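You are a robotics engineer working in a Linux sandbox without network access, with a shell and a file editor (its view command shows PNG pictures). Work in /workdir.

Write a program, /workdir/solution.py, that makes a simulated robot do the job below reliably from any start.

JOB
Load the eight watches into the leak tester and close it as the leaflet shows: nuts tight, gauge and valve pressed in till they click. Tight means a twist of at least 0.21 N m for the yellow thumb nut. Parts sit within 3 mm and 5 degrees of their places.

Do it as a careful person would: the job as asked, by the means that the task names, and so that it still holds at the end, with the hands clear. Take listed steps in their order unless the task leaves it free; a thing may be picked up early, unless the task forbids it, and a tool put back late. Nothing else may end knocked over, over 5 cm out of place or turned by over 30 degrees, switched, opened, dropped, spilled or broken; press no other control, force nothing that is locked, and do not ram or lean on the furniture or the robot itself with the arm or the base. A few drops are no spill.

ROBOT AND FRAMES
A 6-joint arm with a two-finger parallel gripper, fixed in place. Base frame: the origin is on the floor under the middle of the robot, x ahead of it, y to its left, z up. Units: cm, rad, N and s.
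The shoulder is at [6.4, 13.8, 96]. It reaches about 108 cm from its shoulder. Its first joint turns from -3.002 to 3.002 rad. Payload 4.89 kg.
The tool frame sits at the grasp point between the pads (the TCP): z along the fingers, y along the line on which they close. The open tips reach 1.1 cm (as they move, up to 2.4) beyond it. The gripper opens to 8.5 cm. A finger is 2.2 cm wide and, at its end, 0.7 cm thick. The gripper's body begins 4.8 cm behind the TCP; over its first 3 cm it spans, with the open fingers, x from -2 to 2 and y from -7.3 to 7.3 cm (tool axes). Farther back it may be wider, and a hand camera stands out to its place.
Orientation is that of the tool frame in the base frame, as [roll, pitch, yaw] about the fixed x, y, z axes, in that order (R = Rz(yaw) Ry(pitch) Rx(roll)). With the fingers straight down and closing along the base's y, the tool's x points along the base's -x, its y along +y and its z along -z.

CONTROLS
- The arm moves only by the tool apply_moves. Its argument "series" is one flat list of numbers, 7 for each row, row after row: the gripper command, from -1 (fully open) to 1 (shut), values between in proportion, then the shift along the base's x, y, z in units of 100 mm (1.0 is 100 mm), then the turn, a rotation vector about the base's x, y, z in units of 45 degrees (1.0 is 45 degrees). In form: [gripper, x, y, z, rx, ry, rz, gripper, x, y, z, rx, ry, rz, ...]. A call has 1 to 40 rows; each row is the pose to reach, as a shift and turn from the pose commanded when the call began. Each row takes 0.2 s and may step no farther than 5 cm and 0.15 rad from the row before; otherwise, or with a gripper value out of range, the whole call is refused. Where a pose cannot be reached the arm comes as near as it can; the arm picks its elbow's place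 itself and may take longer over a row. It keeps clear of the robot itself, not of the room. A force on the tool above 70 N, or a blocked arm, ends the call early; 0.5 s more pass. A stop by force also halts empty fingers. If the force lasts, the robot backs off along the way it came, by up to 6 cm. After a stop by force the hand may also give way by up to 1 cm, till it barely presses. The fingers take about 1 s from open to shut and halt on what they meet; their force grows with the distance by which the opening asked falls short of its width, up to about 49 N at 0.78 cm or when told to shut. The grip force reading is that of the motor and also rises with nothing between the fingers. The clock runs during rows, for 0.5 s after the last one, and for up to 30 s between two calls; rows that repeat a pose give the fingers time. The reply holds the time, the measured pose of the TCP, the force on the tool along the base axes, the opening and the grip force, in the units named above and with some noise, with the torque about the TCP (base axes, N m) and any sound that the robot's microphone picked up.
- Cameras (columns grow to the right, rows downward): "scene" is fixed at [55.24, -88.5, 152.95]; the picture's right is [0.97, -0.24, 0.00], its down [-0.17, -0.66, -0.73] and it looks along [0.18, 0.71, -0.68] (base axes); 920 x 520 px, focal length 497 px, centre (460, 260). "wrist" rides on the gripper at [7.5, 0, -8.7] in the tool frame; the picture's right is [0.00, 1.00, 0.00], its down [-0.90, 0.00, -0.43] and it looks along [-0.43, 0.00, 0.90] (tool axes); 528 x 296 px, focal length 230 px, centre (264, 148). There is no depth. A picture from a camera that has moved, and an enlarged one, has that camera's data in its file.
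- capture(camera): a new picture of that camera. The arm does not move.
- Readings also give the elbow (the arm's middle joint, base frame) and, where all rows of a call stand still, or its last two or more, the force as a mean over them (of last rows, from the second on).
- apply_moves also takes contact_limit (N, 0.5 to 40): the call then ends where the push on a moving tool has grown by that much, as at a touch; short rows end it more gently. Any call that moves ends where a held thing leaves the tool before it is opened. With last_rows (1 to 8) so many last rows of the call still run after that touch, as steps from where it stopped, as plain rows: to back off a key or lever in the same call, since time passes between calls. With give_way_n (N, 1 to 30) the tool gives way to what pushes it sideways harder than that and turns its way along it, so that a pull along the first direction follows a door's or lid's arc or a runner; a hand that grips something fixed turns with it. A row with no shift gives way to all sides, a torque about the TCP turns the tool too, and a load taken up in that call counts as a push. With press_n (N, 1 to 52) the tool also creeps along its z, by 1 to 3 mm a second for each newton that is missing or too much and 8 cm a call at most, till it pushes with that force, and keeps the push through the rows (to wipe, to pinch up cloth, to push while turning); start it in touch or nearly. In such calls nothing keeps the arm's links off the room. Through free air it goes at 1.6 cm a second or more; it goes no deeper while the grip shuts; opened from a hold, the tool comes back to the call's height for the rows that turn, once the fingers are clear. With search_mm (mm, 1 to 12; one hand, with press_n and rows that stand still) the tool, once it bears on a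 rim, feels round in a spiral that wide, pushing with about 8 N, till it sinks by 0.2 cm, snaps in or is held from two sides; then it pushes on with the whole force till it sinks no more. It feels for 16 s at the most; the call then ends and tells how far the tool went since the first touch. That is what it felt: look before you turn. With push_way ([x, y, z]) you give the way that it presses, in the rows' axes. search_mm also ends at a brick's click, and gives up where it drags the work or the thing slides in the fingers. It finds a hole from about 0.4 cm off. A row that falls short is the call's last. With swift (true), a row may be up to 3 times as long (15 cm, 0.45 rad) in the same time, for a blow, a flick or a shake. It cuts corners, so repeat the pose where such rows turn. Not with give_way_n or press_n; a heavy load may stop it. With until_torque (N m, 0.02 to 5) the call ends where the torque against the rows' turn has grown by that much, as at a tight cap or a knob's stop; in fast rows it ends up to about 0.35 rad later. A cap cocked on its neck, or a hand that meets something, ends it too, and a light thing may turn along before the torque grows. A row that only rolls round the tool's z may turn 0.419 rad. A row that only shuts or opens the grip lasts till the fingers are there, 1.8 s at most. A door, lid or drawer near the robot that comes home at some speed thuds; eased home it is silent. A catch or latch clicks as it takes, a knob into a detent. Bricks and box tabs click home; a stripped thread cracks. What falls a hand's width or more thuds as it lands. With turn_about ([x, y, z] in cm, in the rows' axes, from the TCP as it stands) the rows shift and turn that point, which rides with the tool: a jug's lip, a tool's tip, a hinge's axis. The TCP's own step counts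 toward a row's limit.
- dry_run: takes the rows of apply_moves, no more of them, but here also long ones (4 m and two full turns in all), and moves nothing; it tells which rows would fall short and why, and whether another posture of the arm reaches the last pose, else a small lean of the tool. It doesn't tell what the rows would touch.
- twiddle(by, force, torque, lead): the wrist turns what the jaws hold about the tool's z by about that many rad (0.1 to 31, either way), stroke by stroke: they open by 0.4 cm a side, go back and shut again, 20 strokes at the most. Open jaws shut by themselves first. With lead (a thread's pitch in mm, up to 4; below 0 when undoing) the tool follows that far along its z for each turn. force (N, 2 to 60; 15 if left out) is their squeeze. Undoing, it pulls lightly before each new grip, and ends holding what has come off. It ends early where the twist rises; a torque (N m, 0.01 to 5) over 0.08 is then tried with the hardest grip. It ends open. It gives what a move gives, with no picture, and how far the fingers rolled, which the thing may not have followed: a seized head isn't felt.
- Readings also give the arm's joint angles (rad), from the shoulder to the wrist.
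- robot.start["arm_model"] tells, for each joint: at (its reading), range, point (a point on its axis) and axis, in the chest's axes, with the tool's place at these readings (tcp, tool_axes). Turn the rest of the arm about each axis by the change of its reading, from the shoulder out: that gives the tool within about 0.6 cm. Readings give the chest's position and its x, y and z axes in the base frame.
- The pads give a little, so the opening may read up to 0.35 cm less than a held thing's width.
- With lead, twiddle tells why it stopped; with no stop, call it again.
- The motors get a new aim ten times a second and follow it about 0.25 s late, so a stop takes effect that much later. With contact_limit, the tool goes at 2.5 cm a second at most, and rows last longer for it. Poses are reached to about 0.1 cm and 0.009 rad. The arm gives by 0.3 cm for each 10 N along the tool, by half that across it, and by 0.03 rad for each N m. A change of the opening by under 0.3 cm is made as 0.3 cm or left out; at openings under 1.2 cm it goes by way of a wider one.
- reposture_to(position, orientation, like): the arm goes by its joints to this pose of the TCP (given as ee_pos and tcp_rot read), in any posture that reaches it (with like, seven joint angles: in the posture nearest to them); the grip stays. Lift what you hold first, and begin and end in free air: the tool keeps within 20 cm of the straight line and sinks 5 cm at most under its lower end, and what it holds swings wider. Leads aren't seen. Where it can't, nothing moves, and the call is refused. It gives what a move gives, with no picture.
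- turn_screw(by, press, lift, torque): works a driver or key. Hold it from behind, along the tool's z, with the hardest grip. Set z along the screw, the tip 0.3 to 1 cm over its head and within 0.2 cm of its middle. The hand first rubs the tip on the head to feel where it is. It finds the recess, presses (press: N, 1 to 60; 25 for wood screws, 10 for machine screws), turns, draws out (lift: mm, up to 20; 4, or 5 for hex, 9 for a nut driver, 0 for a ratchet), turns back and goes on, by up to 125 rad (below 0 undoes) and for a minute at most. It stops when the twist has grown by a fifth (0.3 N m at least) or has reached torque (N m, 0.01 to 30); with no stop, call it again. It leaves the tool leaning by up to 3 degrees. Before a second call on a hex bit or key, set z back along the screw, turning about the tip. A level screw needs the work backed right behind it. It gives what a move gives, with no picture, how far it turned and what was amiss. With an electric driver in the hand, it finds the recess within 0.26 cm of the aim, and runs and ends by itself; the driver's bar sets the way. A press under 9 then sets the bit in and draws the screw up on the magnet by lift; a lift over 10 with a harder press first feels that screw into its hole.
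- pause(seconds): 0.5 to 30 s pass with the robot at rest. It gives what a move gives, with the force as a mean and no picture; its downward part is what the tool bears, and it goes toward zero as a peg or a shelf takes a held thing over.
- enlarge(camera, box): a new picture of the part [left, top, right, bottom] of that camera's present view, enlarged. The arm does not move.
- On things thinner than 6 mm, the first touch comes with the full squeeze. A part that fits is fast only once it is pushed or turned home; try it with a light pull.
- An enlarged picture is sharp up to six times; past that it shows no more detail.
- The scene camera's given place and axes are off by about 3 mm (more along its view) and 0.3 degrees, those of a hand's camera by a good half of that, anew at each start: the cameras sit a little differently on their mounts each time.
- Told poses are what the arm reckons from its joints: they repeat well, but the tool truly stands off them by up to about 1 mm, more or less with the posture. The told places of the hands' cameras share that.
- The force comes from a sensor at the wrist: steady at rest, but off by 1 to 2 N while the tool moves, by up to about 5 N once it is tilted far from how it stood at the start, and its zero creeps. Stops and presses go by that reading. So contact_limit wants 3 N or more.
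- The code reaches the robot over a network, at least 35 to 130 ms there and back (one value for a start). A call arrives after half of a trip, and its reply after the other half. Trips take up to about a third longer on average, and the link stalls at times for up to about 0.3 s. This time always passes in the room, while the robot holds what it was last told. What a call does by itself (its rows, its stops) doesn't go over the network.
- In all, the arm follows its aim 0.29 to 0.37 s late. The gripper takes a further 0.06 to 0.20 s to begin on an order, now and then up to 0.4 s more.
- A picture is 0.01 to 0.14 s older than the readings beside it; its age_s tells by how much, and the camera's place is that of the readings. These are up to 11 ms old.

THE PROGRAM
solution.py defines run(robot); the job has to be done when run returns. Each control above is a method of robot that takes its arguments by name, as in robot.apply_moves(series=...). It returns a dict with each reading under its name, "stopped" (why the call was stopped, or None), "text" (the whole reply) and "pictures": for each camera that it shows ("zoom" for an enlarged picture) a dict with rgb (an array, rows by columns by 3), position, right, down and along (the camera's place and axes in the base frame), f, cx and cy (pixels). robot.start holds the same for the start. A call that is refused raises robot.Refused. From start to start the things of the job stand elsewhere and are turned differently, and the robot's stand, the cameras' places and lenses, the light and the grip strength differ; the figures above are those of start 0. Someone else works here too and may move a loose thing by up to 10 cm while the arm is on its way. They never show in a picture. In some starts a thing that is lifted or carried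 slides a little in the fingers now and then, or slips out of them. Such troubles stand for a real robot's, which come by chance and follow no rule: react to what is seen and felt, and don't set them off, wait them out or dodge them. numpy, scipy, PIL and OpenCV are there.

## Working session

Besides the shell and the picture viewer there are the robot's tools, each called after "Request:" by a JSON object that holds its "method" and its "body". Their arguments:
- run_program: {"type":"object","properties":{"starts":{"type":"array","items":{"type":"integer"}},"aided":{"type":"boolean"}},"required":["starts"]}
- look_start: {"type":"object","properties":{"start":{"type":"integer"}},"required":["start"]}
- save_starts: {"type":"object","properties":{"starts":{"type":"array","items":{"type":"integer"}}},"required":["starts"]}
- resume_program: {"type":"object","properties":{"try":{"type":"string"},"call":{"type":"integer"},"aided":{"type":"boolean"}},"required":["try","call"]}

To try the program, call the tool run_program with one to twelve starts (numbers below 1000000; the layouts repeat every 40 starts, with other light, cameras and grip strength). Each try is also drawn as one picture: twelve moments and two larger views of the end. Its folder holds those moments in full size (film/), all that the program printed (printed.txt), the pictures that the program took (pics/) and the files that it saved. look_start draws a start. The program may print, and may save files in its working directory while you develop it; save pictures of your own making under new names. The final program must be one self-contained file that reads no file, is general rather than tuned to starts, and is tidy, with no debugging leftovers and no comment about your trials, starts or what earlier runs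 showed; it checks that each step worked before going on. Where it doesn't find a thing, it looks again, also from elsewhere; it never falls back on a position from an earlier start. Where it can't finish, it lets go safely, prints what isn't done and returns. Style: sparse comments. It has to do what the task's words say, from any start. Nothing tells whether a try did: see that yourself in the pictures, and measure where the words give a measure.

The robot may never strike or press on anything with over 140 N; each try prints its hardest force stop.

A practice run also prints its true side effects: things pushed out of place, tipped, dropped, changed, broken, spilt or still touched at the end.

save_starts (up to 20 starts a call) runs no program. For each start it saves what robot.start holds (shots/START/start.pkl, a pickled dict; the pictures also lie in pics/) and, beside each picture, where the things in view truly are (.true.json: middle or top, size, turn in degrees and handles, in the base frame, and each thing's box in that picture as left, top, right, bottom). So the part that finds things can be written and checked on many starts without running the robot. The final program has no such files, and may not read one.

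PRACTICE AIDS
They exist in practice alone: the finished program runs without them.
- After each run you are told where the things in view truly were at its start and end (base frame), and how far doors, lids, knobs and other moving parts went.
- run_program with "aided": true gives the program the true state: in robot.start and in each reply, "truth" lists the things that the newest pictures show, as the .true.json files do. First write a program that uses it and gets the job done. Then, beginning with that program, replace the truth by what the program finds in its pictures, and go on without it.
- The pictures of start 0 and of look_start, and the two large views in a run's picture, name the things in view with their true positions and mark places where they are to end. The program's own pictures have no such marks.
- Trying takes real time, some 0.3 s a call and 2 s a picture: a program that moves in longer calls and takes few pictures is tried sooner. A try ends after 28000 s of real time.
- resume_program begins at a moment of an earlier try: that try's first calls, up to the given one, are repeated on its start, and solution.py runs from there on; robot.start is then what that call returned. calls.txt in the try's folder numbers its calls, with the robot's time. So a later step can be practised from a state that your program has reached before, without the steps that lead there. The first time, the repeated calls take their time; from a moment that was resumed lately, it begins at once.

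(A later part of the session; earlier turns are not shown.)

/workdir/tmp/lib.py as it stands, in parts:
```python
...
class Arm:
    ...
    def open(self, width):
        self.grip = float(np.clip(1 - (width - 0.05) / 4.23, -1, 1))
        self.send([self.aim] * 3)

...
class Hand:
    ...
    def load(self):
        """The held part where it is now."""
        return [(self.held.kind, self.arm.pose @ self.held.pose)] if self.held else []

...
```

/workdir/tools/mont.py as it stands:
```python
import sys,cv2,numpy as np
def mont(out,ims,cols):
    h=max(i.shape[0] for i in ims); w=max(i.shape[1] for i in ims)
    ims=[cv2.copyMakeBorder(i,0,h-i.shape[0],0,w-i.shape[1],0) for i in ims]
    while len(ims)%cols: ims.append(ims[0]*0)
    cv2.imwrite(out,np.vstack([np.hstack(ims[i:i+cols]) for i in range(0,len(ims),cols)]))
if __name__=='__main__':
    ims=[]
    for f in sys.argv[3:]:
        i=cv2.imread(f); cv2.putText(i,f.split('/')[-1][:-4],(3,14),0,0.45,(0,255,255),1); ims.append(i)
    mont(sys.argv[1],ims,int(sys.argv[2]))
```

```bash
cd /workdir && cat src/6_hand.py src/7_scout.py src/9_debug.py build.py
```

```text
CRUISE = 13.3


class Load:
    """A held part: its pose in the tool frame and how it looked when it was taken."""

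    def __init__(self, kind, pose, width, bias, support):
        self.kind, self.pose, self.width, self.bias, self.support = kind, pose, width, bias, support

    @property
    def grip(self):
        return Grip(inverse(self.pose), self.width, 0.0)


class Hand:
    """The gripper with its camera: looks, travels, takes, presses and lets go."""

    def __init__(self, robot):
        self.robot, self.arm = robot, Arm(robot)
        self.optics = View(robot.start["pictures"]["wrist"])
        self.lens = inverse(self.arm.pose) @ self.optics.given
        self.mount, self.gain, self.level = np.eye(4), 1.0, 70.0
        self.bench, self.held = None, None

    def look(self, point=None, span=0.0):
        """A picture, enlarged so that it shows a span on all sides of a point."""
        if point is None:
            picture = self.robot.capture(camera="wrist")["pictures"]["wrist"]
        else:
            q, size = carry(inverse(self.arm.pose @ self.lens @ self.mount), point), self.optics.size
            half = np.clip(span * self.optics.f / q[2] / size[1], 1 / 12, 0.49) * size
            middle = np.clip(q[:2] / q[2] * self.optics.f + self.optics.centre, half, size - half)
            box = [float(v) for v in (*(middle - half), *(middle + half))]
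            picture = self.robot.enlarge(camera="wrist", box=box)["pictures"]["zoom"]
        return View(picture, self.mount, self.gain, self.arm.pose, self.arm.width, self.level)

    def views_of(self, kind, T, held=False):
        """Close pictures of a part. A held part rides with the camera, so they are tied to the tool."""
        shape = SHAPES[kind]
        views = [self.look(shape.middle(T), shape.radius + 1.3)]
        for spot in carry(T, STUDS + UP * 1.4) if kind == "lid" else carry(T, [UP * 1.7]) if kind == "disc" else []:
            if views[0].sees(spot[None], [(kind, T)])[0]:
                views.append(self.look(spot, 2.2))
        for view in views if held else []:
            view.given = self.arm.pose @ self.lens
            view.remount(self.mount)
        return views

    def facing(self, point, distance, yaw, lean=0.0):
        """A tool pose from which the camera has a point in clear view."""
        for more in np.arange(0.0, 0.7, 0.1):
            R = turned(heading(bearing(point - self.arm.hip) - PI / 2) * more) @ pointing(yaw, lean)
            T = frame(point - R @ (self.lens[:3, 3] + distance * unit([-0.24, 0, 0.97])), R)
            if self.arm.spare(T) > 1.0:
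                break
        return self.arm.within(T, 1.0)

    def face(self, point, distance, yaw, lean=0.0):
        for farther in (0, 8, 16, 24):
            T = self.raised(self.facing(point, distance + farther, yaw, lean))
            if self.leaflet_gap([T]) > 5.0:
                break
        self.travel(self.arm.within(T))

    def views_around(self, point, span, start):
        """Pictures of a place from three sides from which little hides it."""
        choices, views, sights = [], [], []
        probes = point + np.vstack([UP * 0.8, heading(np.arange(6) * PI / 3) * span / 4 + UP * 0.3])
        for yaw, lean in product(start + np.arange(8) * PI / 4, (0.35, 0.0)):
            T = self.raised(self.facing(point, max(30.0, 2.4 * span), yaw, lean))
            if self.arm.reaches(T) and self.leaflet_gap([T]) > 5.0:
                eye, hidden = carry(T, self.lens[:3, 3]), np.zeros(len(probes), bool)
                for kind, S in self.bench.tester:
                    hidden |= SHAPES[kind].hides(carry(inverse(S), probes), carry(inverse(S), eye), 0.0)
                choices.append((T, unit(eye - point), 0.3 * lean - 1.2 * hidden.mean()))
        for _ in range(min(3, len(choices))):
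            T, sight, _ = max(choices, key=lambda c: c[2] + min([0.8] + [np.linalg.norm(c[1] - s) for s in sights]))
            sights.append(sight)
            self.travel(T)
            views.append(self.look(point, span))
        return views

    @property
    def load(self):
        """The held part where it is now."""
        return [(self.held.kind, self.arm.pose @ self.held.pose)] if self.held else []

    def body(self):
        """Points of the hand and its load, in the tool frame."""
        points = [hand_corners(1.0)[0]]
        for box in hand_boxes(self.arm.width):
            axes = [np.linspace(low, high, int((high - low) / 1.6) + 2) for low, high in box.T]
            points.append(np.stack(np.meshgrid(*axes), -1).reshape(-1, 3))
        if self.held:
            points.append(carry(self.held.pose, SHAPES[self.held.kind].cloud))
        return np.vstack(points)

    def raised(self, T):
        lack = self.bench.z + CRUISE - np.vstack([carry(T, self.body()), self.arm.underside(T)])[:, 2].min()
        return shifted(T, UP * max(lack, 0.0))

    def over_all(self, way):
        """A way with one rise and one fall that keeps a load clear of all that is known."""
        relief, body = self.bench.relief(), self.body()
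        need = np.array([T[2, 3] + np.clip((relief[cells_of(P, 2)] + 1.5 - P[:, 2]).max(), 0, self.raised(T)[2, 3] - T[2, 3])
                         for T in way for P in [np.vstack([carry(T, body), self.arm.underside(T)])]])
        need = np.max([need, np.append(need[1:], 0), np.append(0, need[:-1])], axis=0)
        need = np.minimum(np.maximum.accumulate(need), np.maximum.accumulate(need[::-1])[::-1])
        return [shifted(T, UP * (z - T[2, 3])) for T, z in zip(way, need)]

    def leaflet_gap(self, poses):
        if not len(self.bench.leaflet):
            return np.inf
        body = self.body()
        return cKDTree(self.bench.leaflet).query(np.vstack([carry(T, body) for T in poses]))[0].min()

    def go(self, *goals, **options):
        stopped = self.arm.move(*goals, **options)
        if self.held and (self.arm.empty or "left the tool" in (stopped or "")):
            raise Slipped
        return stopped

    def travel(self, goal):
        """Goes up, across above everything on the bench, and down to a goal."""
        arm = self.arm
        for pull in (0.0, 6.0, 12.0, 20.0):
            ends = [shifted(T, -pull * heading(bearing(T[:3, 3] - arm.hip))) for T in (arm.aim, goal)]
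            way = [arm.aim] + arm.steps(arm.aim, ends[0], 2.0) + arm.steps(*ends, 2.0 if self.held else 3.8) + arm.steps(ends[1], goal, 2.0)
            way = [arm.within(T, 0.5) for T in (self.over_all(way) if self.held else map(self.raised, way))]
            if self.leaflet_gap(way) > min(3.0, self.leaflet_gap([way[0], way[-1]]) - 0.1):
                break
        first, last = (shifted(T, UP * min(4.0, high[2, 3] - T[2, 3])) for T, high in ((arm.aim, way[0]), (goal, way[-1])))
        path = [arm.aim, first, *way, last, goal]
        path = [b for a, b in zip(path, path[1:]) if np.linalg.norm(a - b) > 0.01]
        if path and self.go(*path, rest=2, pace=2.5 if self.held else 4.0):
            raise Setback("the arm was stopped on its way")
        arm.resync()

    def withdraw(self):
        self.travel(self.arm.within(self.raised(self.arm.aim), 0.5))

    def close_on(self, part, grip, final):
        """Shuts the fingers and measures how the part sits between them; False if it is not there."""
        self.arm.open(grip.width - 0.3 if part.kind in ("watch", "spacer", "nut") else 0.0)
        log("closed", self.arm.width, self.arm.state["grasp_force"])  #DBG
        if self.arm.empty or not grip.width - 0.5 < self.arm.width < grip.width + 0.3:
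            return False
        tool, near = self.arm.pose, self.bench.near(part)
        views = self.views_of(part.kind, part.pose, True)
        fit = refit(views, part.kind, part.pose, near, part.inspected)
        if part.inspected and tilt_of(part.pose) < 1.0:
            fit = max(fit, *(refine(views, part.kind, fit.pose, LOOSE, near, r) for r in (0.15, 0.4)), key=lambda fit: fit.support)
        free = refine(views, part.kind, fit.pose, LOOSE, others=near, reach=0.08)
        log("gripped", fit, "free", show(inverse(fit.pose) @ free.pose), "in tool", show(inverse(tool) @ fit.pose @ grip.tool))  #DBG
        keep("grip", views, part.kind, fit.pose)  #DBG
        self.held = Load(part.kind, inverse(tool) @ fit.pose, self.arm.width, inverse(free.pose) @ fit.pose, fit.support)
        if part.kind == "watch" and final and crown_side(views[0], fit.pose) < 0:
            self.held.pose, self.held.bias = self.held.pose @ HALF_TURN, HALF_TURN @ self.held.bias @ HALF_TURN
        self.bench.loose.remove(part)
        return True

    def has_slid(self):
        """Measures the load again and tells whether it has moved in the fingers."""
        held, tool = self.held, self.arm.pose
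        was, axes = tool @ held.pose, tool[:3, :3]
        views = self.views_of(held.kind, was, True)
        fits = [refine(views, held.kind, was, LOOSE, reach=reach) for reach in (0.08, 0.3)]
        if max(fit.support for fit in fits) < 0.9 * held.support:
            pads = carry(tool, UP * (tip_reach(held.width) - 0.5))
            swings = [about(pads, axes[:, 1] * angle) @ was for angle in 0.5 * np.sinh(np.arange(-15, 16) * 0.12)]
            if held.kind in ("disc", "lid", "nut"):
                swings += [was @ frame(yaw=angle) for angle in np.arange(-12, 13) * 0.03]
            for T in scan(views[:1], held.kind, swings, grid(1.2, 17, axes[:, 0], axes[:, 2]), 0.15, keep=4):
                fits.append(refine(views, held.kind, T, LOOSE, reach=0.2))
        best, same = max(fits, key=lambda fit: fit.support), judge(views, held.kind, was)
        now = best.pose @ held.bias
        slid = best.support > same.support + 0.04 and displacement(held.kind, was, now) > 0.1
        log("in hand", best, "same %.2f of %.2f" % (same.support, held.support), "change", show(inverse(was) @ now), "SLID" if slid else "")  #DBG
        keep("hand", views, held.kind, was)  #DBG
        if slid:
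            held.pose = inverse(tool) @ now
        return slid

    def holding_at(self, goal, height=0.0):
        """The tool pose that has the load at a height over its goal."""
        return shifted(goal, UP * height) @ inverse(self.held.pose)

    def height_over(self, goal):
        return self.load[0][1][2, 3] - goal[2, 3]

    def lower(self, goal, start, force=6.0):
        """Brings the load down onto its goal till it touches; returns the height that is left."""
        if not self.go(self.holding_at(goal, start), pace=0.5, contact_limit=force):
            self.arm.resync()
            self.go(self.holding_at(goal, -0.6), pace=0.4, contact_limit=force, rest=0)
        log("lowered", show(inverse(goal) @ self.load[0][1]), self.arm.state["force"])  #DBG
        return self.height_over(goal)

    def press(self, force, rows=8, **options):
        """Pushes the load straight down, then eases off; returns what the robot told of it."""
        told = ""
        for push, rest, more in ((force, rows, options), (2.0, 5, {})):
            self.go(self.arm.aim, rest=rest, press_n=push, push_way=[0.0, 0.0, -1.0], **more)
            self.arm.aim = self.arm.pose
            told += self.arm.state["text"]
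        return told

    def let_go(self, gap=0.3):
        width, self.held = self.held.width, None
        self.arm.open(width + 0.2 + 2 * gap)
class Scout:
    """Makes the map of the bench, and finds the parts that are not where it has them."""

    def __init__(self, hand):
        self.hand, self.arm, self.bench = hand, hand.arm, None
        self.reference = None

    def find_tester(self):
        hand, scene = self.hand, View(self.hand.robot.start["pictures"]["scene"])
        mat = largest(mat_cells(scene))
        centre = np.median(CELLS[mat], axis=0) if mat.sum() > 500 else np.array([80.0, 0.0, BENCH])
        ahead = bearing(centre - self.arm.hip)
        for inward, aside in ((12, 0), (4, 25), (4, -25), (22, 0), (12, 50), (12, -50)):
            point = centre - inward * heading(ahead) + aside * heading(ahead + PI / 2)
            self.arm.move(hand.facing(point, 52, bearing(point - self.arm.hip), 0.1))
            view = hand.look()
            fits = [match(view, "base", place, BENCH, 2.0) for place, _ in seeds(view, "base", BENCH, view.uncovered([]))]
            best = max((fit for fit in fits if fit.seen > 200), key=lambda fit: fit.support, default=None)
            log("base", best)  #DBG
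            if best and best.support > 0.6:
                plate = carry(best.pose, heading(np.arange(24) * PI / 12) * 8 + UP * PLATE_TOP)
                grey = np.median(view.sample(view.rgb, view.project(plate)), axis=0)
                hand.gain = grey.mean() / grey
                self.bench = hand.bench = Bench(best.pose)
                self.bench.add_mat(scene)
                return
        raise Trouble("the tester was not found")

    def survey(self):
        """Finds the leaflet, gauges the hand's camera on the tester, and maps the loose parts."""
        hand, bench, yaw = self.hand, self.bench, yaw_of(self.bench.base)
        for ahead in (14, 24):
            if bench.leaflet_foot is None:
                hand.face(carry(bench.base, (ahead, 0, 0)), 56, yaw, 0.15)
                view = hand.look()
                bench.add_mat(view)
                bench.find_leaflet(view)
        views = []
        for turn, lean in ((-1.5, 0.0), (-0.8, 0.5), (0.0, 0.0), (0.8, 0.5), (1.5, 0.0), (2.4, -0.45)):
            hand.face(carry(bench.base, UP * 2), 27, yaw + turn, lean)
            views.append(hand.look())
        hand.mount, bench.base = calibrate(views, bench.base)
        bench.z = bench.base[2, 3]
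        keep("calib", views, "base", bench.base)  #DBG
        spots = carry(bench.base, [(-13, 36, 0), (8, 36, 0), (8, -3, 0), (-13, -3, 0), (-13, -43, 0), (8, -43, 0)])
        hand.level = np.median([self.look_at(spot, 48, yaw).level for spot in spots])
        log("map", show(bench.base), hand.level, *["\n   %s r%.2f" % (fit, fit.rank) for fit in sorted(bench.loose, key=lambda f: f.kind)])  #DBG
        self.record()

    def look_at(self, point, distance, yaw):
        self.hand.face(point, distance, yaw, 0.05)
        view = self.hand.look(point, 0.32 * distance)
        self.bench.add_mat(view)
        self.bench.update(view)
        keep("scout", [view], "base", self.bench.base)  #DBG
        return view

    def top_view(self):
        middle = carry(self.bench.base, UP * 4)
        self.hand.face(middle, 38, yaw_of(self.bench.base) - 1.5, -0.2)
        return self.hand.look(middle, 14.5)

    def record(self):
        """Keeps a picture of the tester as it should be."""
        self.reference = self.top_view()

    def check_tester(self, kind, turn):
        """Maps a part that has fallen onto the tester, and notes any watch that has left its pocket."""
        bench, view = self.bench, self.top_view()
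        steps = np.arange(-15.0, 15.0, 0.12)
        places = np.dstack(np.meshgrid(steps, steps, [3.0], indexing="ij")) + bench.base[:3, 3]
        free = np.minimum(*(v.sample(v.uncovered(bench.known), v.project(places)) for v in (view, self.reference)))
        spots = blobs(changed(view, self.reference, places) & (free > 0.5), places, 0.8, 30.0)
        spots = [spot for spot in spots if bench.on_tester(spot, 2.0)]
        log("changes", np.round(spots, 1).tolist())  #DBG
        keep("top", [view, self.reference], kind, bench.base)  #DBG
        for thing in [thing for thing in bench.fitted[-4:] if thing[0] == kind == "watch"]:
            others = [other for other in bench.tester if other is not thing]
            if any(np.linalg.norm((spot - thing[1][:3, 3])[:2]) < 4 for spot in spots) and settle([view], *thing, others).merit < 0.3:
                log("UNSEATED", show(thing[1]))  #DBG
                bench.fitted = [other for other in bench.fitted if other is not thing]
        if spots and kind in LARGE and kind in bench.last_seen:
            self.inspect_from_above(kind, bench.last_seen[kind], turn)
        for spot in spots[:3]:
            if bench.lacking(kind) > 0:
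                self.inspect(kind, bench.landings(kind, view.eye, spot), turn)

    def measure(self, kind, middles, turn=0.0, hints=()):
        """How a part lies that has its middle near one of some points, or None."""
        bench, shape = self.bench, SHAPES[kind]
        point = middles[0] + UP * min(2.0, (middles[-1][2] - middles[0][2]) / 2)
        views = self.hand.views_around(point, shape.radius + 3.2, yaw_of(bench.base) + turn)
        if len(views) < 2:
            return None
        others = [(other, T) for other, T in bench.tester + bench.known if apart(T, frame(point)) < SHAPES[other].radius + 12]
        twins = [shape.middle(T) for other, T in others if other == kind]
        fits = [polish(views, kind, T, others, 0.3) for T in hints]
        for middle in middles:
            if not any(fit.merit > 0.8 for fit in fits):
                fits += [fit for fit in locate(views, kind, middle, others) if carry(fit.pose, shape.hull)[:, 2].min() > bench.z - 0.6
                         and all(np.linalg.norm(fit.middle - twin) > 0.8 for twin in twins)]
        best = max(fits, key=lambda fit: fit.evidence, default=Fit(kind, np.eye(4)))
        log("INSPECT", np.round(middles[0], 1), len(middles), best, truth_near(self.hand.robot, kind, point))  #DBG
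        keep("inspect", views, kind, best.pose, middles, others)  #DBG
        return best if best.support > 0.55 and best.colour > 0.55 and best.seen > 40 else None

    def inspect(self, kind, middles, turn=0.0, hints=()):
        fit = self.measure(kind, middles, turn, hints)
        if fit:
            self.bench.enter(fit)

    def inspect_from_above(self, kind, place, turn):
        self.inspect(kind, self.bench.landings(kind, place + UP * 40, place), turn)

    def search(self, kind):
        """Looks on the tester, where a part was last seen, and all over the mat, till all of its kind are known."""
        bench = self.bench
        last = bench.last_seen.get(kind, bench.base[:3, 3]) * [1, 1, 0] + UP * bench.z
        log("SEARCH", kind, bench.lacking(kind))  #DBG
        for turn, start in ((0.0, 0.0), (1.5, 9.0), (-1.5, 4.0)):
            spots = carry(bench.base, [(x + start, y + 2 * start, 0) for x in range(-36, 37, 18) for y in range(-96, 97, 24)])
            spots = [p for p in spots if bench.inland(p) > -2 and not bench.behind_leaflet(p) and np.linalg.norm((p - self.arm.hip)[:2]) < 112]
            tried = []
            self.check_tester(kind, turn)
            for spot in [last] + sorted(spots, key=lambda p: np.linalg.norm(p - last)):
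                if bench.lacking(kind) <= 0:
                    return
                view = self.look_at(spot, 36, yaw_of(bench.base) + turn)
                for place in sorted(bench.oddities(view, kind), key=lambda p: np.linalg.norm(p - last)):
                    if bench.lacking(kind) > 0 and all(np.linalg.norm(place - p) > 2.5 for p in tried):
                        tried.append(place)
                        self.inspect(kind, bench.landings(kind, view.eye, place), turn)
                if spot is last and kind in LARGE and bench.lacking(kind) > 0:
                    self.inspect_from_above(kind, last, turn)

    def finds_more(self, kind):
        lacking = self.bench.lacking(kind)
        if lacking > 0:
            self.search(kind)
        return self.bench.lacking(kind) < lacking

    def check_seat(self, place):
        """Looks whether a part that went missing blocks a seat."""
        for kind in self.bench.last_seen:
            if kind in SMALL and self.bench.lacking(kind) > 0:
                self.inspect_from_above(kind, place, 0.8)
import pickle, time
LOG = []
FAST = False


def log(*a):
    if not LOG:
        LOG.append(open("log.txt", "w"))
    print(*a, file=LOG[0], flush=True)


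def extra(state):
    known = ("time", "ee_pos", "tcp_rot", "force", "mean force", "moment", "grip_width", "grasp_force", "joint", "elbow", "chest", "stopped")
    return " | ".join(l[:200] for l in state["text"].split("\n") if not l.startswith(known))


def show(T):
    return "[%.2f %.2f %.2f y%.1f t%.1f]" % (*T[:3, 3], np.degrees(yaw_of(T)), np.degrees(tilt_of(T)))


KEPT = [0]


def keep(tag, views, *data):
    KEPT[0] += 1
    slim = [dict(rgb=np.clip(v.rgb, 0, 255).astype(np.uint8), f=v.f, cx=v.centre[0], cy=v.centre[1], position=v.eye, right=v.pose[:3, 0], down=v.pose[:3, 1], along=v.pose[:3, 2], tool=v.tool, width=2 * v.hand[0, 0, 1], level=v.level) for v in views]
    pickle.dump((slim, *data), open("k%03d_%s_%s.pkl" % (KEPT[0], tag, data[0]), "wb"))


def unkeep(path):
    slim, *data = pickle.load(open(path, "rb"))
    return [[View(p, tool=p["tool"], width=p["width"], level=p.get("level", 70.0)) for p in slim], *data]


def truth_near(robot, kind, point):
    word = {"ring": "sealing ring", "lid": "pressure lid"}.get(kind, kind)
    near = [t for t in getattr(robot, "seen", []) if word in t["name"] and "centre" in t]
    near.sort(key=lambda t: np.linalg.norm(np.array(t["centre"]) - point))
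    return "TRUTH " + str([(t["centre"], t.get("yaw"), t.get("tilt")) for t in near[:1]])


class Counted:
    def __init__(self, robot):
        self.inner, self.start, self.calls = robot, robot.start, 0
        self.Refused, self.seen = robot.Refused, []

    def __getattr__(self, name):
        def call(**k):
            self.calls += 1
            r = getattr(self.inner, name)(**k)
            if r.get("truth"):
                self.seen = r["truth"]
            return r
        return call


def checkpoint(job, name):
    hand, bench = job.hand, job.bench
    state = dict(calls=job.robot.calls, done=job.done, lens=hand.lens, mount=hand.mount, gain=hand.gain, level=hand.level, aim=job.arm.aim, grip=job.arm.grip, start=START[0],
                 bench={k: v for k, v in vars(bench).items() if k != "loose"}, loose=[vars(f) for f in bench.loose])
    pickle.dump(state, open("c%03d.pkl" % job.robot.calls, "wb"))
    log("\n=====", name, "call", job.robot.calls, "time", job.arm.state["time"], "cpu %.0f" % time.process_time())


START = [None]


def resumed(robot):
    if not RESUME:
        START[0] = {k: v for k, v in robot.start.items()}
        return None
    state = pickle.load(open(RESUME, "rb"))
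    now, robot.start, robot.calls = robot.start, state["start"], state["calls"]
    START[0] = state["start"]
    job = Job(robot)
    job.done, hand = state["done"], job.hand
    hand.lens, hand.mount, hand.gain, job.arm.aim, job.arm.grip = (state[k] for k in ("lens", "mount", "gain", "aim", "grip"))
    if "ee_pos" in now:
        job.arm.state = now
    hand.level = state.get("level", 70.0)
    job.scout.bench = hand.bench = job.bench = Bench(state["bench"]["base"])
    vars(job.bench).update(state["bench"])
    for d in state["loose"]:
        job.bench.loose.append(Fit(d["kind"], d["pose"]))
        vars(job.bench.loose[-1]).update(d)
    job.planner = Planner(job.arm, job.bench)
    if "ee_pos" in now:
        job.scout.record()
    return job
import sys,glob,re,os
final='final' in sys.argv
extra=[a for a in sys.argv[1:] if a.endswith('.py')]
parts=[open(f).read().strip('\n') for f in sorted(glob.glob('/workdir/src/[0-8]*.py'))]
if not final: parts.append(open('/workdir/src/9_debug.py').read().strip('\n'))
res=[a for a in sys.argv[1:] if a.endswith('.pkl')]
if not final: parts.append('RESUME = %r' % (os.path.abspath(res[0]) if res else None))
if 'fast' in sys.argv: parts.append('FAST = True')
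parts+=[open(f).read() for f in extra]
text='\n\n\n'.join(parts)+'\n'
if final: text=''.join(l for l in text.splitlines(True) if '#DBG' not in l)
open('/workdir/tmp/lib.py' if 'lib' in sys.argv else '/workdir/solution.py','w').write(text)
compile(text,'solution.py','exec')
```

```bash
cd /workdir && ls runs | tail -8 && ls runs/020_start59 | head -30 && grep -n "===== upper spacer" -A 40 runs/020_start59/log.txt | cut -c1-230
```

```text
019_start3
019_start5
019_start6
019_start8
020_start41
020_start48
020_start57
020_start59
c031.pkl
c050.pkl
c072.pkl
c147.pkl
c165.pkl
c187.pkl
c263.pkl
c312.pkl
c332.pkl
c358.pkl
c463.pkl
c485.pkl
calls.txt
film
film.png
k001_calib_base.pkl
k002_scout_base.pkl
k003_scout_base.pkl
k004_scout_base.pkl
k005_scout_base.pkl
k006_scout_base.pkl
k007_scout_base.pkl
k008_wide_ring.pkl
k009_close_ring.pkl
k010_grip_ring.pkl
k011_hand_ring.pkl
k012_placed_ring.pkl
k013_wide_disc.pkl
k014_close_disc.pkl
k015_grip_disc.pkl
313:===== upper spacer call 263 time 473.6 cpu 26
314-
315-plan spacer[43.61 -26.91 74.00 y0.0 t0.0] s0.96 c1.00 n84 final tool [43.61 -26.91 76.65 y120.0 t180.0] cost 0.41 0.8 goal [54.80 -45.56 81.20 y-0.0 t0.0]
316-  move 14 {} [ 43.61 -26.91  89.73] [43.63, -26.91, 89.7] [0.2, 0.0, 0.8] 4.68 None 
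317-  move 3 {} [ 43.62 -26.91  89.72] [43.63, -26.91, 89.7] [0.2, -0.2, 0.7] 4.0 None 
318-  move 4 {'contact_limit': 6.0} [ 43.61 -26.91  80.15] [43.53, -26.88, 80.15] [-0.5, 0.6, 1.3] 4.0 None 
319-close spacer[43.64 -26.95 74.01 y0.2 t0.1] s1.00 c1.00 n87 was [43.61 -26.91 74.00 y0.0 t0.0]
320-  move 1 {} [ 43.64 -26.96  79.66] [43.65, -26.95, 79.61] [-0.4, 0.1, 1.1] 4.0 None 
321-  move 7 {'contact_limit': 5.0} [ 43.64 -26.96  76.66] [43.59, -26.9, 78.27] [-0.4, 0.6, 2.2] 4.0 stopped in row 5: the force on the tool changed by as much as was aske 
322-BARRED stopped in row 5: the force on the tool changed by as much as was asked; the commanded pose now lies on the row's line, as far along as the tool got 1.6070308765725514 4.0
323-  move 3 {} [ 43.64 -26.96  78.27] [43.59, -26.91, 78.28] [-0.6, 0.4, 1.3] 4.0 None 
324-  move 2 {} [ 43.64 -26.96  79.66] [43.6, -26.9, 79.66] [0.1, 0.4, 1.0] 4.0 None 
325-
326-plan spacer[43.64 -26.95 74.01 y0.2 t0.1] s0.96 c1.00 n84 final tool [43.64 -26.96 76.66 y150.2 t179.9] cost 0.42 0.8 goal [54.80 -45.56 81.20 y-30.0 t0.0]
327-  move 10 {} [ 43.64 -26.96  89.73] [43.6, -26.93, 89.77] [0.0, 0.3, 0.6] 4.0 None 
328-  move 3 {} [ 43.63 -26.95  89.74] [43.6, -26.93, 89.77] [0.0, 0.2, 0.9] 4.0 None 
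329-  move 4 {'contact_limit': 6.0} [ 43.64 -26.96  80.16] [43.62, -26.96, 80.14] [-0.4, 0.4, 0.6] 4.0 None 
330-close spacer[43.63 -26.94 74.01 y0.8 t0.1] s1.00 c1.00 n88 was [43.64 -26.95 74.01 y0.2 t0.1]
331-  move 1 {} [ 43.64 -26.94  79.66] [43.63, -27.0, 79.67] [0.1, 0.8, 0.6] 4.0 None 
332-  move 7 {'contact_limit': 5.0} [ 43.64 -26.94  76.66] [43.57, -26.97, 78.29] [-0.1, 1.0, 2.5] 4.0 stopped in row 5: the force on the tool changed by as much as was aske 
333-BARRED stopped in row 5: the force on the tool changed by as much as was asked; the commanded pose now lies on the row's line, as far along as the tool got 1.6297442346410946 4.0
334-  move 3 {} [ 43.64 -26.94  78.29] [43.57, -26.98, 78.3] [-0.2, 1.1, 1.3] 4.0 None 
335-  move 2 {} [ 43.64 -26.94  79.66] [43.59, -26.99, 79.68] [-0.2, 0.6, 0.4] 4.0 None 
336-
337-plan spacer[43.63 -26.94 74.01 y0.8 t0.1] s0.96 c1.00 n84 final tool [43.64 -26.94 76.66 y90.8 t179.9] cost 0.43 0.8 goal [54.80 -45.56 81.20 y30.0 t0.0]
338-  move 14 {} [ 43.65 -26.94  89.74] [43.62, -26.96, 89.69] [-0.2, 0.4, 0.4] 4.0 None 
339-  move 3 {} [ 43.64 -26.95  89.72] [43.62, -26.96, 89.69] [-0.1, 0.4, 0.6] 4.0 None 
340-  move 4 {'contact_limit': 6.0} [ 43.65 -26.94  80.16] [43.63, -26.94, 80.16] [-0.9, 0.7, 0.3] 4.0 None 
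341-close spacer[43.66 -26.96 74.01 y-0.6 t0.2] s1.00 c1.00 n88 was [43.63 -26.94 74.01 y0.8 t0.1]
342-  move 1 {} [ 43.67 -26.97  79.66] [43.64, -26.95, 79.61] [-0.2, 0.5, 0.7] 4.0 None 
343-  move 7 {'contact_limit': 5.0} [ 43.67 -26.97  76.66] [43.65, -26.96, 78.04] [-0.4, 0.5, 2.3] 4.0 stopped in row 5: the force on the tool changed by as much as was aske 
344-BARRED stopped in row 5: the force on the tool changed by as much as was asked; the commanded pose now lies on the row's line, as far along as the tool got 1.3843013463588107 4.0
345-  move 3 {} [ 43.67 -26.97  78.04] [43.65, -26.96, 78.05] [-0.6, 0.3, 1.2] 4.0 None 
346-  move 2 {} [ 43.67 -26.97  79.66] [43.64, -26.95, 79.62] [-0.1, 0.6, 0.6] 4.0 None 
347-
348-plan spacer[43.66 -26.96 74.01 y-0.6 t0.2] s0.96 c1.00 n84 final tool [43.67 -26.97 76.66 y179.4 t179.8] cost 0.60 0.8 goal [54.80 -45.56 81.20 y-60.0 t0.0]
349-  move 19 {} [ 43.67 -26.98  89.73] [43.69, -26.95, 89.77] [-0.4, 0.3, 0.6] 4.0 None 
350-  move 3 {} [ 43.68 -26.97  89.74] [43.69, -26.95, 89.77] [-0.6, 0.5, 0.5] 4.0 None 
351-forget gauge[47.30 -33.52 74.00 y0.0 t0.0] s0.68 c1.00 n121
352-BARRED on the way
353-
```

```bash
cd /workdir && grep -n "^map" -A 24 runs/020_start59/log.txt | cut -c1-200; cat tools/kv.py; cat tools/off.py
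```

```text
22:map [54.80 -45.56 74.00 y-45.0 t0.0] 99.35846 
23-   barrel[75.02 -39.27 74.00 y-0.1 t0.1] s0.73 c1.00 n252 r1.03 
24-   block[37.45 -36.69 74.01 y-45.0 t0.0] s1.00 c1.00 n84 r1.28 
25-   disc[72.60 -6.40 74.01 y60.4 t0.0] s1.00 c1.00 n200 r1.30 
26-   disc[60.75 -19.95 74.01 y22.4 t0.0] s0.99 c1.00 n200 r1.29 
27-   gauge[47.30 -33.52 74.00 y0.0 t0.0] s0.68 c1.00 n121 r0.98 
28-   lid[43.33 -70.11 74.00 y73.9 t0.1] s0.99 c1.00 n156 r1.25 
29-   nut[7.62 -71.68 74.00 y7.7 t0.0] s0.99 c1.00 n102 r1.29 
30-   nut[18.02 -86.56 74.00 y-1.3 t0.0] s0.99 c1.00 n85 r1.29 
31-   nut[24.72 -79.74 74.00 y44.4 t0.0] s0.98 c1.00 n88 r1.28 
32-   ring[89.09 -17.25 75.38 y-0.0 t0.3] s0.87 c1.00 n182 r1.15 
33-   spacer[47.02 -23.43 74.00 y-0.0 t0.0] s1.00 c1.00 n87 r1.29 
34-   spacer[43.61 -26.91 74.00 y0.0 t0.0] s0.96 c1.00 n84 r1.26 
35-   valve[27.18 -44.05 74.60 y-157.6 t82.8] s0.68 c1.00 n114 r0.91 
36-   watch[32.15 -55.34 74.00 y110.0 t0.0] s0.95 c1.00 n100 r1.25 
37-   watch[18.95 -72.65 74.00 y157.9 t0.0] s0.92 c1.00 n100 r1.22 
38-   watch[26.67 -58.69 74.00 y131.5 t0.1] s0.88 c1.00 n68 r1.18 
39-   watch[15.89 -65.85 74.00 y48.9 t0.0] s0.85 c1.00 n100 r1.13 
40-   watch[22.14 -52.73 74.00 y50.4 t0.0] s0.87 c1.00 n100 r1.11 
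41-   watch[20.13 -61.24 74.00 y23.0 t0.0] s0.81 c1.00 n100 r1.07 
42-   watch[33.05 -46.83 74.00 y42.4 t0.0] s0.71 c1.00 n100 r0.99
43-  move 18 {} [ 52.23 -48.66 106.01] [52.19, -48.62, 106.06] [-0.2, -0.2, 0.5] 8.51 None 
44-
45-===== ring call 31 time 55.0 cpu 8
46-
# python3 tools/kv.py out cols [-e] files : montage of kept views (with -e: model edges drawn)
import sys; sys.path[:0]=['/workdir/tmp','/workdir/tools']
from lib import *
from mont import mont
ims=[]
for f in [a for a in sys.argv[3:] if a[0]!='-']:
    views,kind,T,*_=unkeep(f)
    for v in views[:1] if '-1' in sys.argv else views:
        im=np.ascontiguousarray(np.clip(v.rgb,0,255).astype(np.uint8)[...,::-1])
        if '-e' in sys.argv:
            for u in v.edges(kind,T)[1]: cv2.circle(im,(int(u[0]),int(u[1])),1,(255,0,255),-1)
        cv2.putText(im,f.split('/')[-1][:-4],(3,14),0,0.45,(0,255,255),1); ims.append(im)
mont(sys.argv[1],ims,int(sys.argv[2]))
import sys; sys.path[:0]=['/workdir/tmp','/workdir/tools']
import lib
from lib import *
class Fake:
    start={}; calls=0
def load(path):
    lib.RESUME=path
    return resumed(Fake())
```

```bash
cd /workdir && python3 -c "
import json
t=json.load(open('shots/59/pics/000_scene.true.json'))
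for x in (t if isinstance(t,list) else t['things']):
    if any(w in x['name'] for w in ('gauge','spacer','valve','block','holder')): print(x)
"; ls runs/020_start59 | grep -E "k0(4[0-9]|5[0-9]|6[0-9]|7[0-2])" | tr '\n' ' '; sed -n 353,400p runs/020_start59/log.txt | cut -c1-200; python3 tools/kv.py tmp/a.png 2 -1 runs/020_start59/k069* runs/020_start59/k070* runs/020_start59/k071* runs/020_start59/k072*
```

```text
{'name': 'orange spacer', 'centre': [43.6, -27.0, 74.6], 'size': [2.4, 2.4, 1.2], 'yaw': -73.0, 'tilt': 0, 'foot_top_z': [74.0, 75.2], 'box': [486, 298, 496, 309]}
{'name': 'orange spacer', 'centre': [47.0, -23.5, 74.6], 'size': [2.4, 2.4, 1.2], 'yaw': -120.0, 'tilt': 0, 'foot_top_z': [74.0, 75.2], 'box': [481, 315, 491, 327]}
k040_grip_spacer.pkl k041_hand_spacer.pkl k042_placed_spacer.pkl k043_wide_disc.pkl k044_close_disc.pkl k045_grip_disc.pkl k046_hand_disc.pkl k047_placed_disc.pkl k048_wide_watch.pkl k049_close_watch.pkl k050_grip_watch.pkl k051_hand_watch.pkl k052_placed_watch.pkl k053_wide_watch.pkl k054_close_watch.pkl k055_close_watch.pkl k056_grip_watch.pkl k057_hand_watch.pkl k058_placed_watch.pkl k059_wide_watch.pkl k060_close_watch.pkl k061_grip_watch.pkl k062_hand_watch.pkl k063_placed_watch.pkl k064_wide_watch.pkl k065_close_watch.pkl k066_grip_watch.pkl k067_hand_watch.pkl k068_placed_watch.pkl k069_wide_spacer.pkl k070_close_spacer.pkl k071_wide_spacer.pkl k072_close_spacer.pkl 
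plan spacer[43.66 -26.96 74.01 y-0.6 t0.2] s0.96 c1.00 n84 final tool [43.67 -26.97 76.66 y59.4 t179.8] cost 0.92 0.8 goal [54.80 -45.56 81.20 y60.0 t0.0]
  move 17 {} [ 43.68 -26.97  89.74] [43.67, -26.96, 89.76] [-0.2, 0.5, 0.7] 4.0 None 
  move 3 {} [ 43.68 -26.97  89.74] [43.67, -26.98, 89.76] [-0.4, 0.5, -0.2] 4.0 None 
  move 3 {} [ 43.68 -26.98  89.74] [43.67, -26.98, 89.76] [-0.2, 0.4, -0.1] 4.0 None 
forget gauge[42.92 -30.55 74.13 y156.0 t46.4] s0.40 c0.75 n123
  move 4 {'contact_limit': 6.0} [ 43.68 -26.97  80.16] [43.66, -27.0, 80.16] [0.0, 0.7, 1.2] 4.0 None 
close spacer[43.64 -26.98 74.00 y-2.9 t0.2] s1.00 c1.00 n87 was [43.66 -26.96 74.01 y-0.6 t0.2]
  move 1 {} [ 43.65 -26.99  79.65] [43.65, -27.03, 79.6] [0.0, 0.6, 1.0] 4.0 None 
  move 7 {'contact_limit': 5.0} [ 43.64 -26.99  76.65] [43.63, -27.0, 76.65] [-0.3, 0.6, 0.7] 4.0 None 
  move 3 {} [ 43.64 -26.99  76.65] [43.64, -27.0, 76.66] [-0.4, 0.3, 1.3] 2.41 None 
closed 2.41 18.2
gripped spacer[43.67 -26.97 74.00 y-7.1 t0.2] s0.99 c1.00 n72 free [0.00 -0.00 -0.00 y-0.0 t0.2] in tool [0.03 0.01 0.01 y4.4 t0.2]
  move 19 {} [ 54.81 -45.6   86.07] [54.79, -45.65, 86.07] [-0.9, 0.7, 0.8] 2.41 None 
in hand spacer[54.80 -45.63 83.39 y60.0 t0.3] s0.95 c1.00 n73 same 0.93 of 0.99 change [-0.01 -0.01 -0.01 y0.0 t0.2] 
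  move 3 {'contact_limit': 6.0} [ 54.81 -45.6   85.37] [54.78, -45.64, 85.38] [-0.6, 0.5, 0.4] 2.41 None 
  move 6 {'contact_limit': 6.0} [ 54.81 -45.6   83.27] [54.86, -45.58, 83.86] [0.1, 0.3, 1.8] 2.41 stopped in row 6: the force on the tool changed by as much as was aske 
lowered [0.04 -0.04 -0.01 y0.1 t0.0] [0.1, 0.3, 1.8]
  move 3 {} [ 54.8  -45.6   83.86] [54.86, -45.59, 83.86] [-0.5, 0.3, 1.2] 3.19 None 
  move 4 {} [ 54.8  -45.6   89.74] [54.84, -45.54, 89.74] [-0.3, 0.1, 0.7] 3.19 None 
placed spacer[54.82 -45.52 81.20 y60.0 t0.0] s1.00 c1.00 n82 [0.05 -0.00 0.00 y0.0 t0.0]
  move 14 {} [ 52.23 -48.66 106.01] [52.19, -48.66, 105.98] [-0.7, 0.2, 0.8] 3.19 None 

===== barrel call 312 time 556.9 cpu 31

plan barrel[75.02 -39.27 74.00 y-0.1 t0.1] s0.73 c1.00 n252 final tool [78.60 -33.09 81.73 y149.9 t179.9] cost 0.41 0.8 goal [54.80 -45.56 76.10 y-15.0 t0.0]
  move 22 {} [ 78.6  -33.09  89.73] [78.61, -33.07, 89.7] [-0.3, 0.4, 0.6] 3.19 None 
  move 3 {} [ 78.6  -33.09  89.72] [78.61, -33.06, 89.7] [-0.3, 0.4, 0.6] 2.21 None 
  move 3 {'contact_limit': 6.0} [ 78.66 -33.13  85.23] [78.65, -33.15, 85.25] [-1.2, 0.4, 0.9] 2.21 None 
close barrel[75.04 -39.32 74.04 y5.4 t0.1] s0.86 c1.00 n212 was [75.05 -39.30 74.01 y-0.3 t0.0]
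  move 1 {} [ 78.02 -32.83  84.76] [78.05, -32.81, 84.78] [0.1, 0.9, 0.2] 2.21 None 
  move 7 {'contact_limit': 5.0} [ 78.02 -32.83  81.76] [78.09, -32.84, 81.75] [-0.6, 0.8, 0.6] 2.21 None 
  move 3 {} [ 78.02 -32.83  81.76] [78.08, -32.82, 81.76] [-0.4, 0.6, 0.6] 0.67 None 
closed 0.67 38.9
gripped barrel[75.10 -39.22 74.01 y13.5 t0.2] s0.83 c1.00 n130 free [-0.00 -0.01 -0.01 y-0.0 t0.0] in tool [1.05 -0.01 -0.00 y-8.2 t0.4]
  move 20 {} [ 60.49 -41.35  93.83] [60.52, -41.29, 93.85] [-0.3, 0.3, -1.1] 0.67 None 
in hand barrel[54.86 -45.57 86.11 y-14.8 t0.3] s0.83 c1.00 n130 same 0.71 of 0.83 change [0.01 0.02 -0.02 y0.0 t0.2] 
  move 2 {'contact_limit': 6.0} [ 60.49 -41.35  93.43] [60.48, -41.37, 93.4] [-0.4, 0.7, -1.4] 0.67 None 
  move 26 {'contact_limit': 6.0} [ 60.49 -41.35  83.23] [60.45, -41.38, 83.87] [-0.8, 0.5, -0.9] 0.67 stopped in row 26: the force on the tool changed by as much as was ask 
lowered [-0.06 -0.01 0.03 y-0.2 t0.1] [-0.8, 0.5, -0.9]
  move 2 {'contact_limit': 6.0} [ 60.49 -41.35  84.23] [60.47, -41.39, 84.19] [-0.5, 0.3, -1.6] 0.67 None 
  move 3 {'contact_limit': 6.0} [ 60.49 -41.35  83.23] [60.49, -41.36, 83.84] [-0.7, 0.8, -1.2] 0.67 stopped in row 3: the force on the tool changed by as much as was aske 
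lowered [-0.02 0.03 -0.00 y-0.2 t0.2] [-0.7, 0.8, -1.2]
  move 3 {} [ 60.49 -41.35  83.84] [60.49, -41.36, 83.84] [-0.3, 0.4, 1.0] 1.4 None 
  move 4 {} [ 60.49 -41.35  89.74] [60.47, -41.33, 89.75] [-0.6, 0.2, 0.5] 1.43 None 
placed barrel[54.75 -45.53 76.14 y-15.0 t0.1] s0.73 c1.00 n150 [-0.06 0.02 0.04 y-0.0 t0.1]
  move 14 {} [ 52.23 -48.66 106.01] [52.25, -48.66, 106.07] [-0.4, 0.4, 0.2] 1.4 None 
```

View /workdir/tmp/a.png

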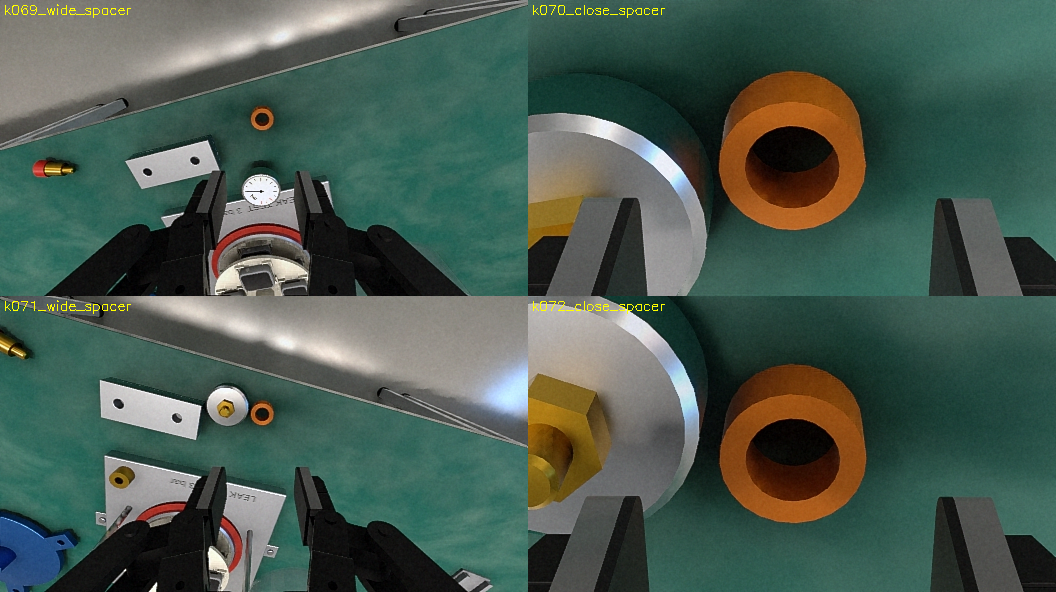

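```bash
cd /workdir && grep -n "INSPECT" runs/020_start57/log.txt runs/020_start59/log.txt | cut -c1-200; ls runs/020_start57/*inspect* runs/020_start59/*inspect*; cat tmp/t3.py; python3 build.py lib; python3 tools/kv.py tmp/a.png 3 -e $(ls runs/020_start57/*inspect_gauge* | tail -2) $(ls runs/020_start59/*inspect_gauge* | tail -1)
```

```text
runs/020_start57/log.txt:581:INSPECT [ 91.7 -18.7  76.2] 1 gauge[89.32 -19.18 76.24 y179.3 t91.4] s0.54 c1.00 n295 TRUTH []
runs/020_start57/log.txt:597:INSPECT [88.6 26.9 76.1] 1 gauge[87.61 28.06 77.97 y2.9 t162.5] s0.21 c1.00 n267 TRUTH []
runs/020_start57/log.txt:612:INSPECT [72.9 26.2 76. ] 1 gauge[74.34 27.26 77.30 y-159.6 t175.9] s0.18 c1.00 n273 TRUTH []
runs/020_start57/log.txt:628:INSPECT [ 91.6 -18.9  76.1] 1 gauge[89.35 -19.15 76.22 y178.8 t91.4] s0.52 c1.00 n220 TRUTH []
runs/020_start57/log.txt:643:INSPECT [88.7 29.1 76.2] 1 gauge[86.98 28.98 77.29 y120.4 t178.4] s0.22 c1.00 n269 TRUTH []
runs/020_start57/log.txt:659:INSPECT [ 92.1 -20.2  76. ] 1 gauge[89.31 -19.16 76.25 y179.3 t91.0] s0.66 c1.00 n293 TRUTH []
runs/020_start59/log.txt:589:INSPECT [ 40.7 -29.2  75.8] 1 gauge[40.94 -29.65 77.60 y119.4 t179.9] s0.79 c1.00 n274 TRUTH []
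runs/020_start59/log.txt:619:INSPECT [ 50.2 -23.4  76.1] 1 gauge[48.45 -24.75 76.25 y-49.5 t91.2] s0.77 c1.00 n293 TRUTH []
runs/020_start57/k122_inspect_gauge.pkl
runs/020_start57/k131_inspect_gauge.pkl
runs/020_start57/k139_inspect_gauge.pkl
runs/020_start57/k146_inspect_gauge.pkl
runs/020_start57/k155_inspect_gauge.pkl
runs/020_start57/k163_inspect_gauge.pkl
runs/020_start59/k117_inspect_gauge.pkl
runs/020_start59/k124_inspect_gauge.pkl
import sys,glob,time; sys.path[:0]=['/workdir/tmp','/workdir/tools']
from lib import *
for f in sys.argv[1:]:
    views,kind,T,mids,others=unkeep(f); t=time.time(); fits=[]
    for m in mids:
        if not any(x.merit>0.8 for x in fits): fits+=locate(views,kind,m,others)
    print(f,'was',judge(views,kind,T,others),'\n     ',max(fits,key=lambda x:x.evidence),round(time.time()-t,1))
```

View /workdir/tmp/a.png

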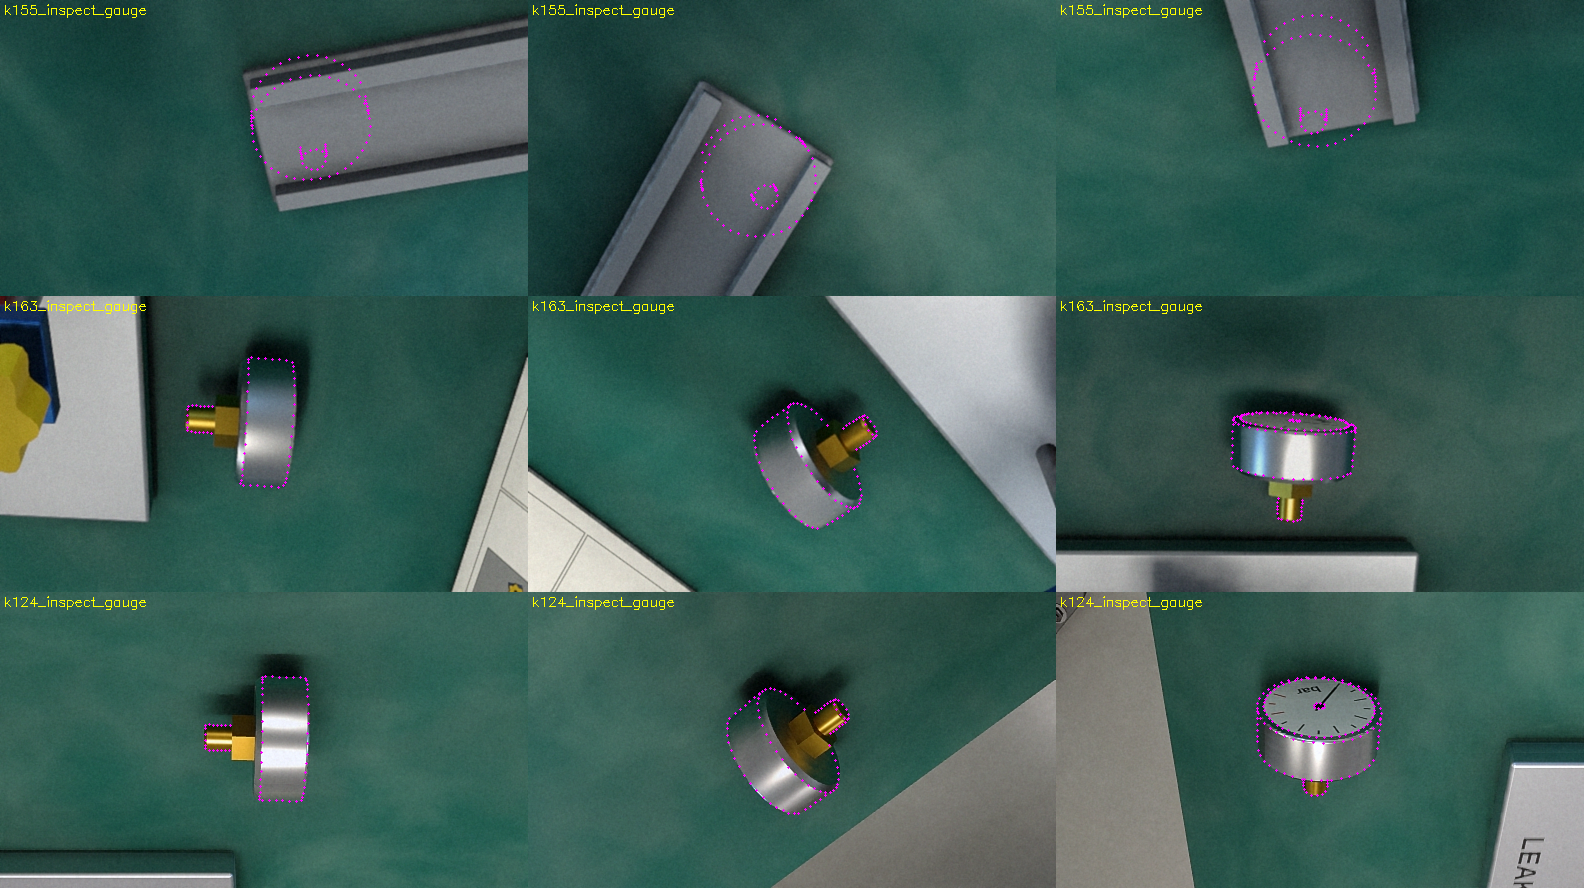

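```bash
cd /workdir && python3 - <<'E'
import json,glob
for s in list(range(20))+list(range(40,60)):
    try: t=json.load(open('shots/%d/pics/000_scene.true.json'%s))
    except: continue
    t=t if isinstance(t,list) else t['things']
    print(s,[(x['centre'],x['tilt']) for x in t if 'gauge' in x['name']],[(x['centre'],x['tilt']) for x in t if 'valve' in x['name']])
E
grep -h "INSPECT" runs/01[789]*/log.txt runs/020*/log.txt | sed -E 's/.*\] [0-9]+ ([a-z]+)\[.*\] s([0-9.]+) c([0-9.]+) n([0-9]+) TRUTH.*/\1 \2 \3 \4/' | sort | awk '{printf "%s|",$0}'
```

```text
0 [] []
1 [] []
2 [] []
3 [] []
4 [] []
5 [] []
6 [] []
7 [] []
8 [] []
9 [] []
10 [] []
11 [] []
12 [] []
13 [] []
14 [] []
15 [] []
16 [] []
17 [] []
18 [] []
19 [] []
40 [] []
41 [] []
42 [] []
43 [] []
44 [] []
45 [] []
46 [] []
47 [] []
48 [] []
49 [] []
50 [] []
51 [] []
52 [] []
53 [] []
54 [] []
55 [] []
56 [] []
57 [] []
58 [] []
59 [] []
disc 0.07 0.67 582|disc 0.08 0.65 600|disc 0.09 0.67 592|disc 0.10 0.50 600|disc 0.11 0.58 595|disc 0.12 0.50 575|disc 0.12 0.71 325|disc 0.14 0.67 395|disc 0.15 0.69 411|disc 0.98 1.00 600|gauge 0.18 1.00 273|gauge 0.21 1.00 267|gauge 0.22 1.00 269|gauge 0.52 1.00 220|gauge 0.54 1.00 295|gauge 0.66 1.00 293|gauge 0.77 1.00 293|gauge 0.79 1.00 274|nut 0.29 0.59 275|nut 0.32 0.67 179|nut 0.67 0.99 272|nut 0.68 1.00 317|nut 0.71 1.00 317|nut 0.72 0.94 317|nut 0.73 1.00 316|nut 0.73 1.00 317|nut 0.74 0.94 316|nut 0.74 0.94 316|nut 0.74 0.94 317|nut 0.74 0.95 317|nut 0.74 0.96 317|nut 0.75 1.00 316|nut 0.75 1.00 317|nut 0.75 1.00 317|ring 0.15 0.00 388|ring 0.17 0.00 600|ring 0.78 1.00 387|ring 0.88 0.99 365|ring 0.90 1.00 536|ring 0.95 1.00 548|spacer 0.27 0.00 121|spacer 0.95 1.00 228|spacer 0.97 0.82 266|spacer 0.98 1.00 264|spacer 0.99 0.93 265|valve 0.12 0.00 254|valve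 0.12 0.05 276|valve 0.18 0.00 201|valve 0.83 1.00 327|watch 0.19 0.53 144|watch 0.23 0.86 196|watch 0.28 0.65 184|watch 0.28 0.73 144|watch 0.30 1.00 196|watch 0.32 1.00 111|watch 0.34 0.00 91|watch 0.35 1.00 226|watch 0.36 0.93 144|watch 0.36 1.00 115|watch 0.38 1.00 144|watch 0.43 0.72 95|watch 0.43 1.00 144|watch 0.47 1.00 144|watch 0.47 1.00 144|watch 0.56 1.00 144|watch 0.56 1.00 248|watch 0.58 0.73 248|watch 0.58 1.00 248|watch 0.59 0.10 71|watch 0.62 1.00 248|watch 0.63 1.00 248|watch 0.67 1.00 144|watch 0.69 0.60 196|watch 0.76 0.99 300|watch 0.78 0.86 274|watch 0.78 1.00 300|watch 0.79 0.89 300|watch 0.82 0.75 248|watch 0.82 1.00 144|watch 0.82 1.00 248|watch 0.83 0.87 248|watch 0.83 1.00 248|watch 0.84 0.93 248|watch 0.84 0.98 248|watch 0.84 1.00 248|watch 0.84 1.00 248|watch 0.85 0.79 248|watch 0.85 0.96 248|watch 0.85 0.99 300|watch 0.85 1.00 144|watch 0.85 1.00 248|watch 0.85 1.00 248|watch 0.86 0.89 293|watch 0.86 0.92 296|watch 0.86 0.93 300|watch 0.86 0.95 300|watch 0.86 0.98 300|watch 0.86 1.00 248|watch 0.87 0.98 300|watch 0.87 1.00 248|watch 0.87 1.00 248|watch 0.87 1.00 285|watch 0.87 1.00 300|watch 0.88 0.91 300|watch 0.88 0.94 289|watch 0.88 1.00 248|watch 0.88 1.00 248|watch 0.89 1.00 300|watch 0.90 0.96 300|watch 0.91 1.00 300|watch 0.96 1.00 123|
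```

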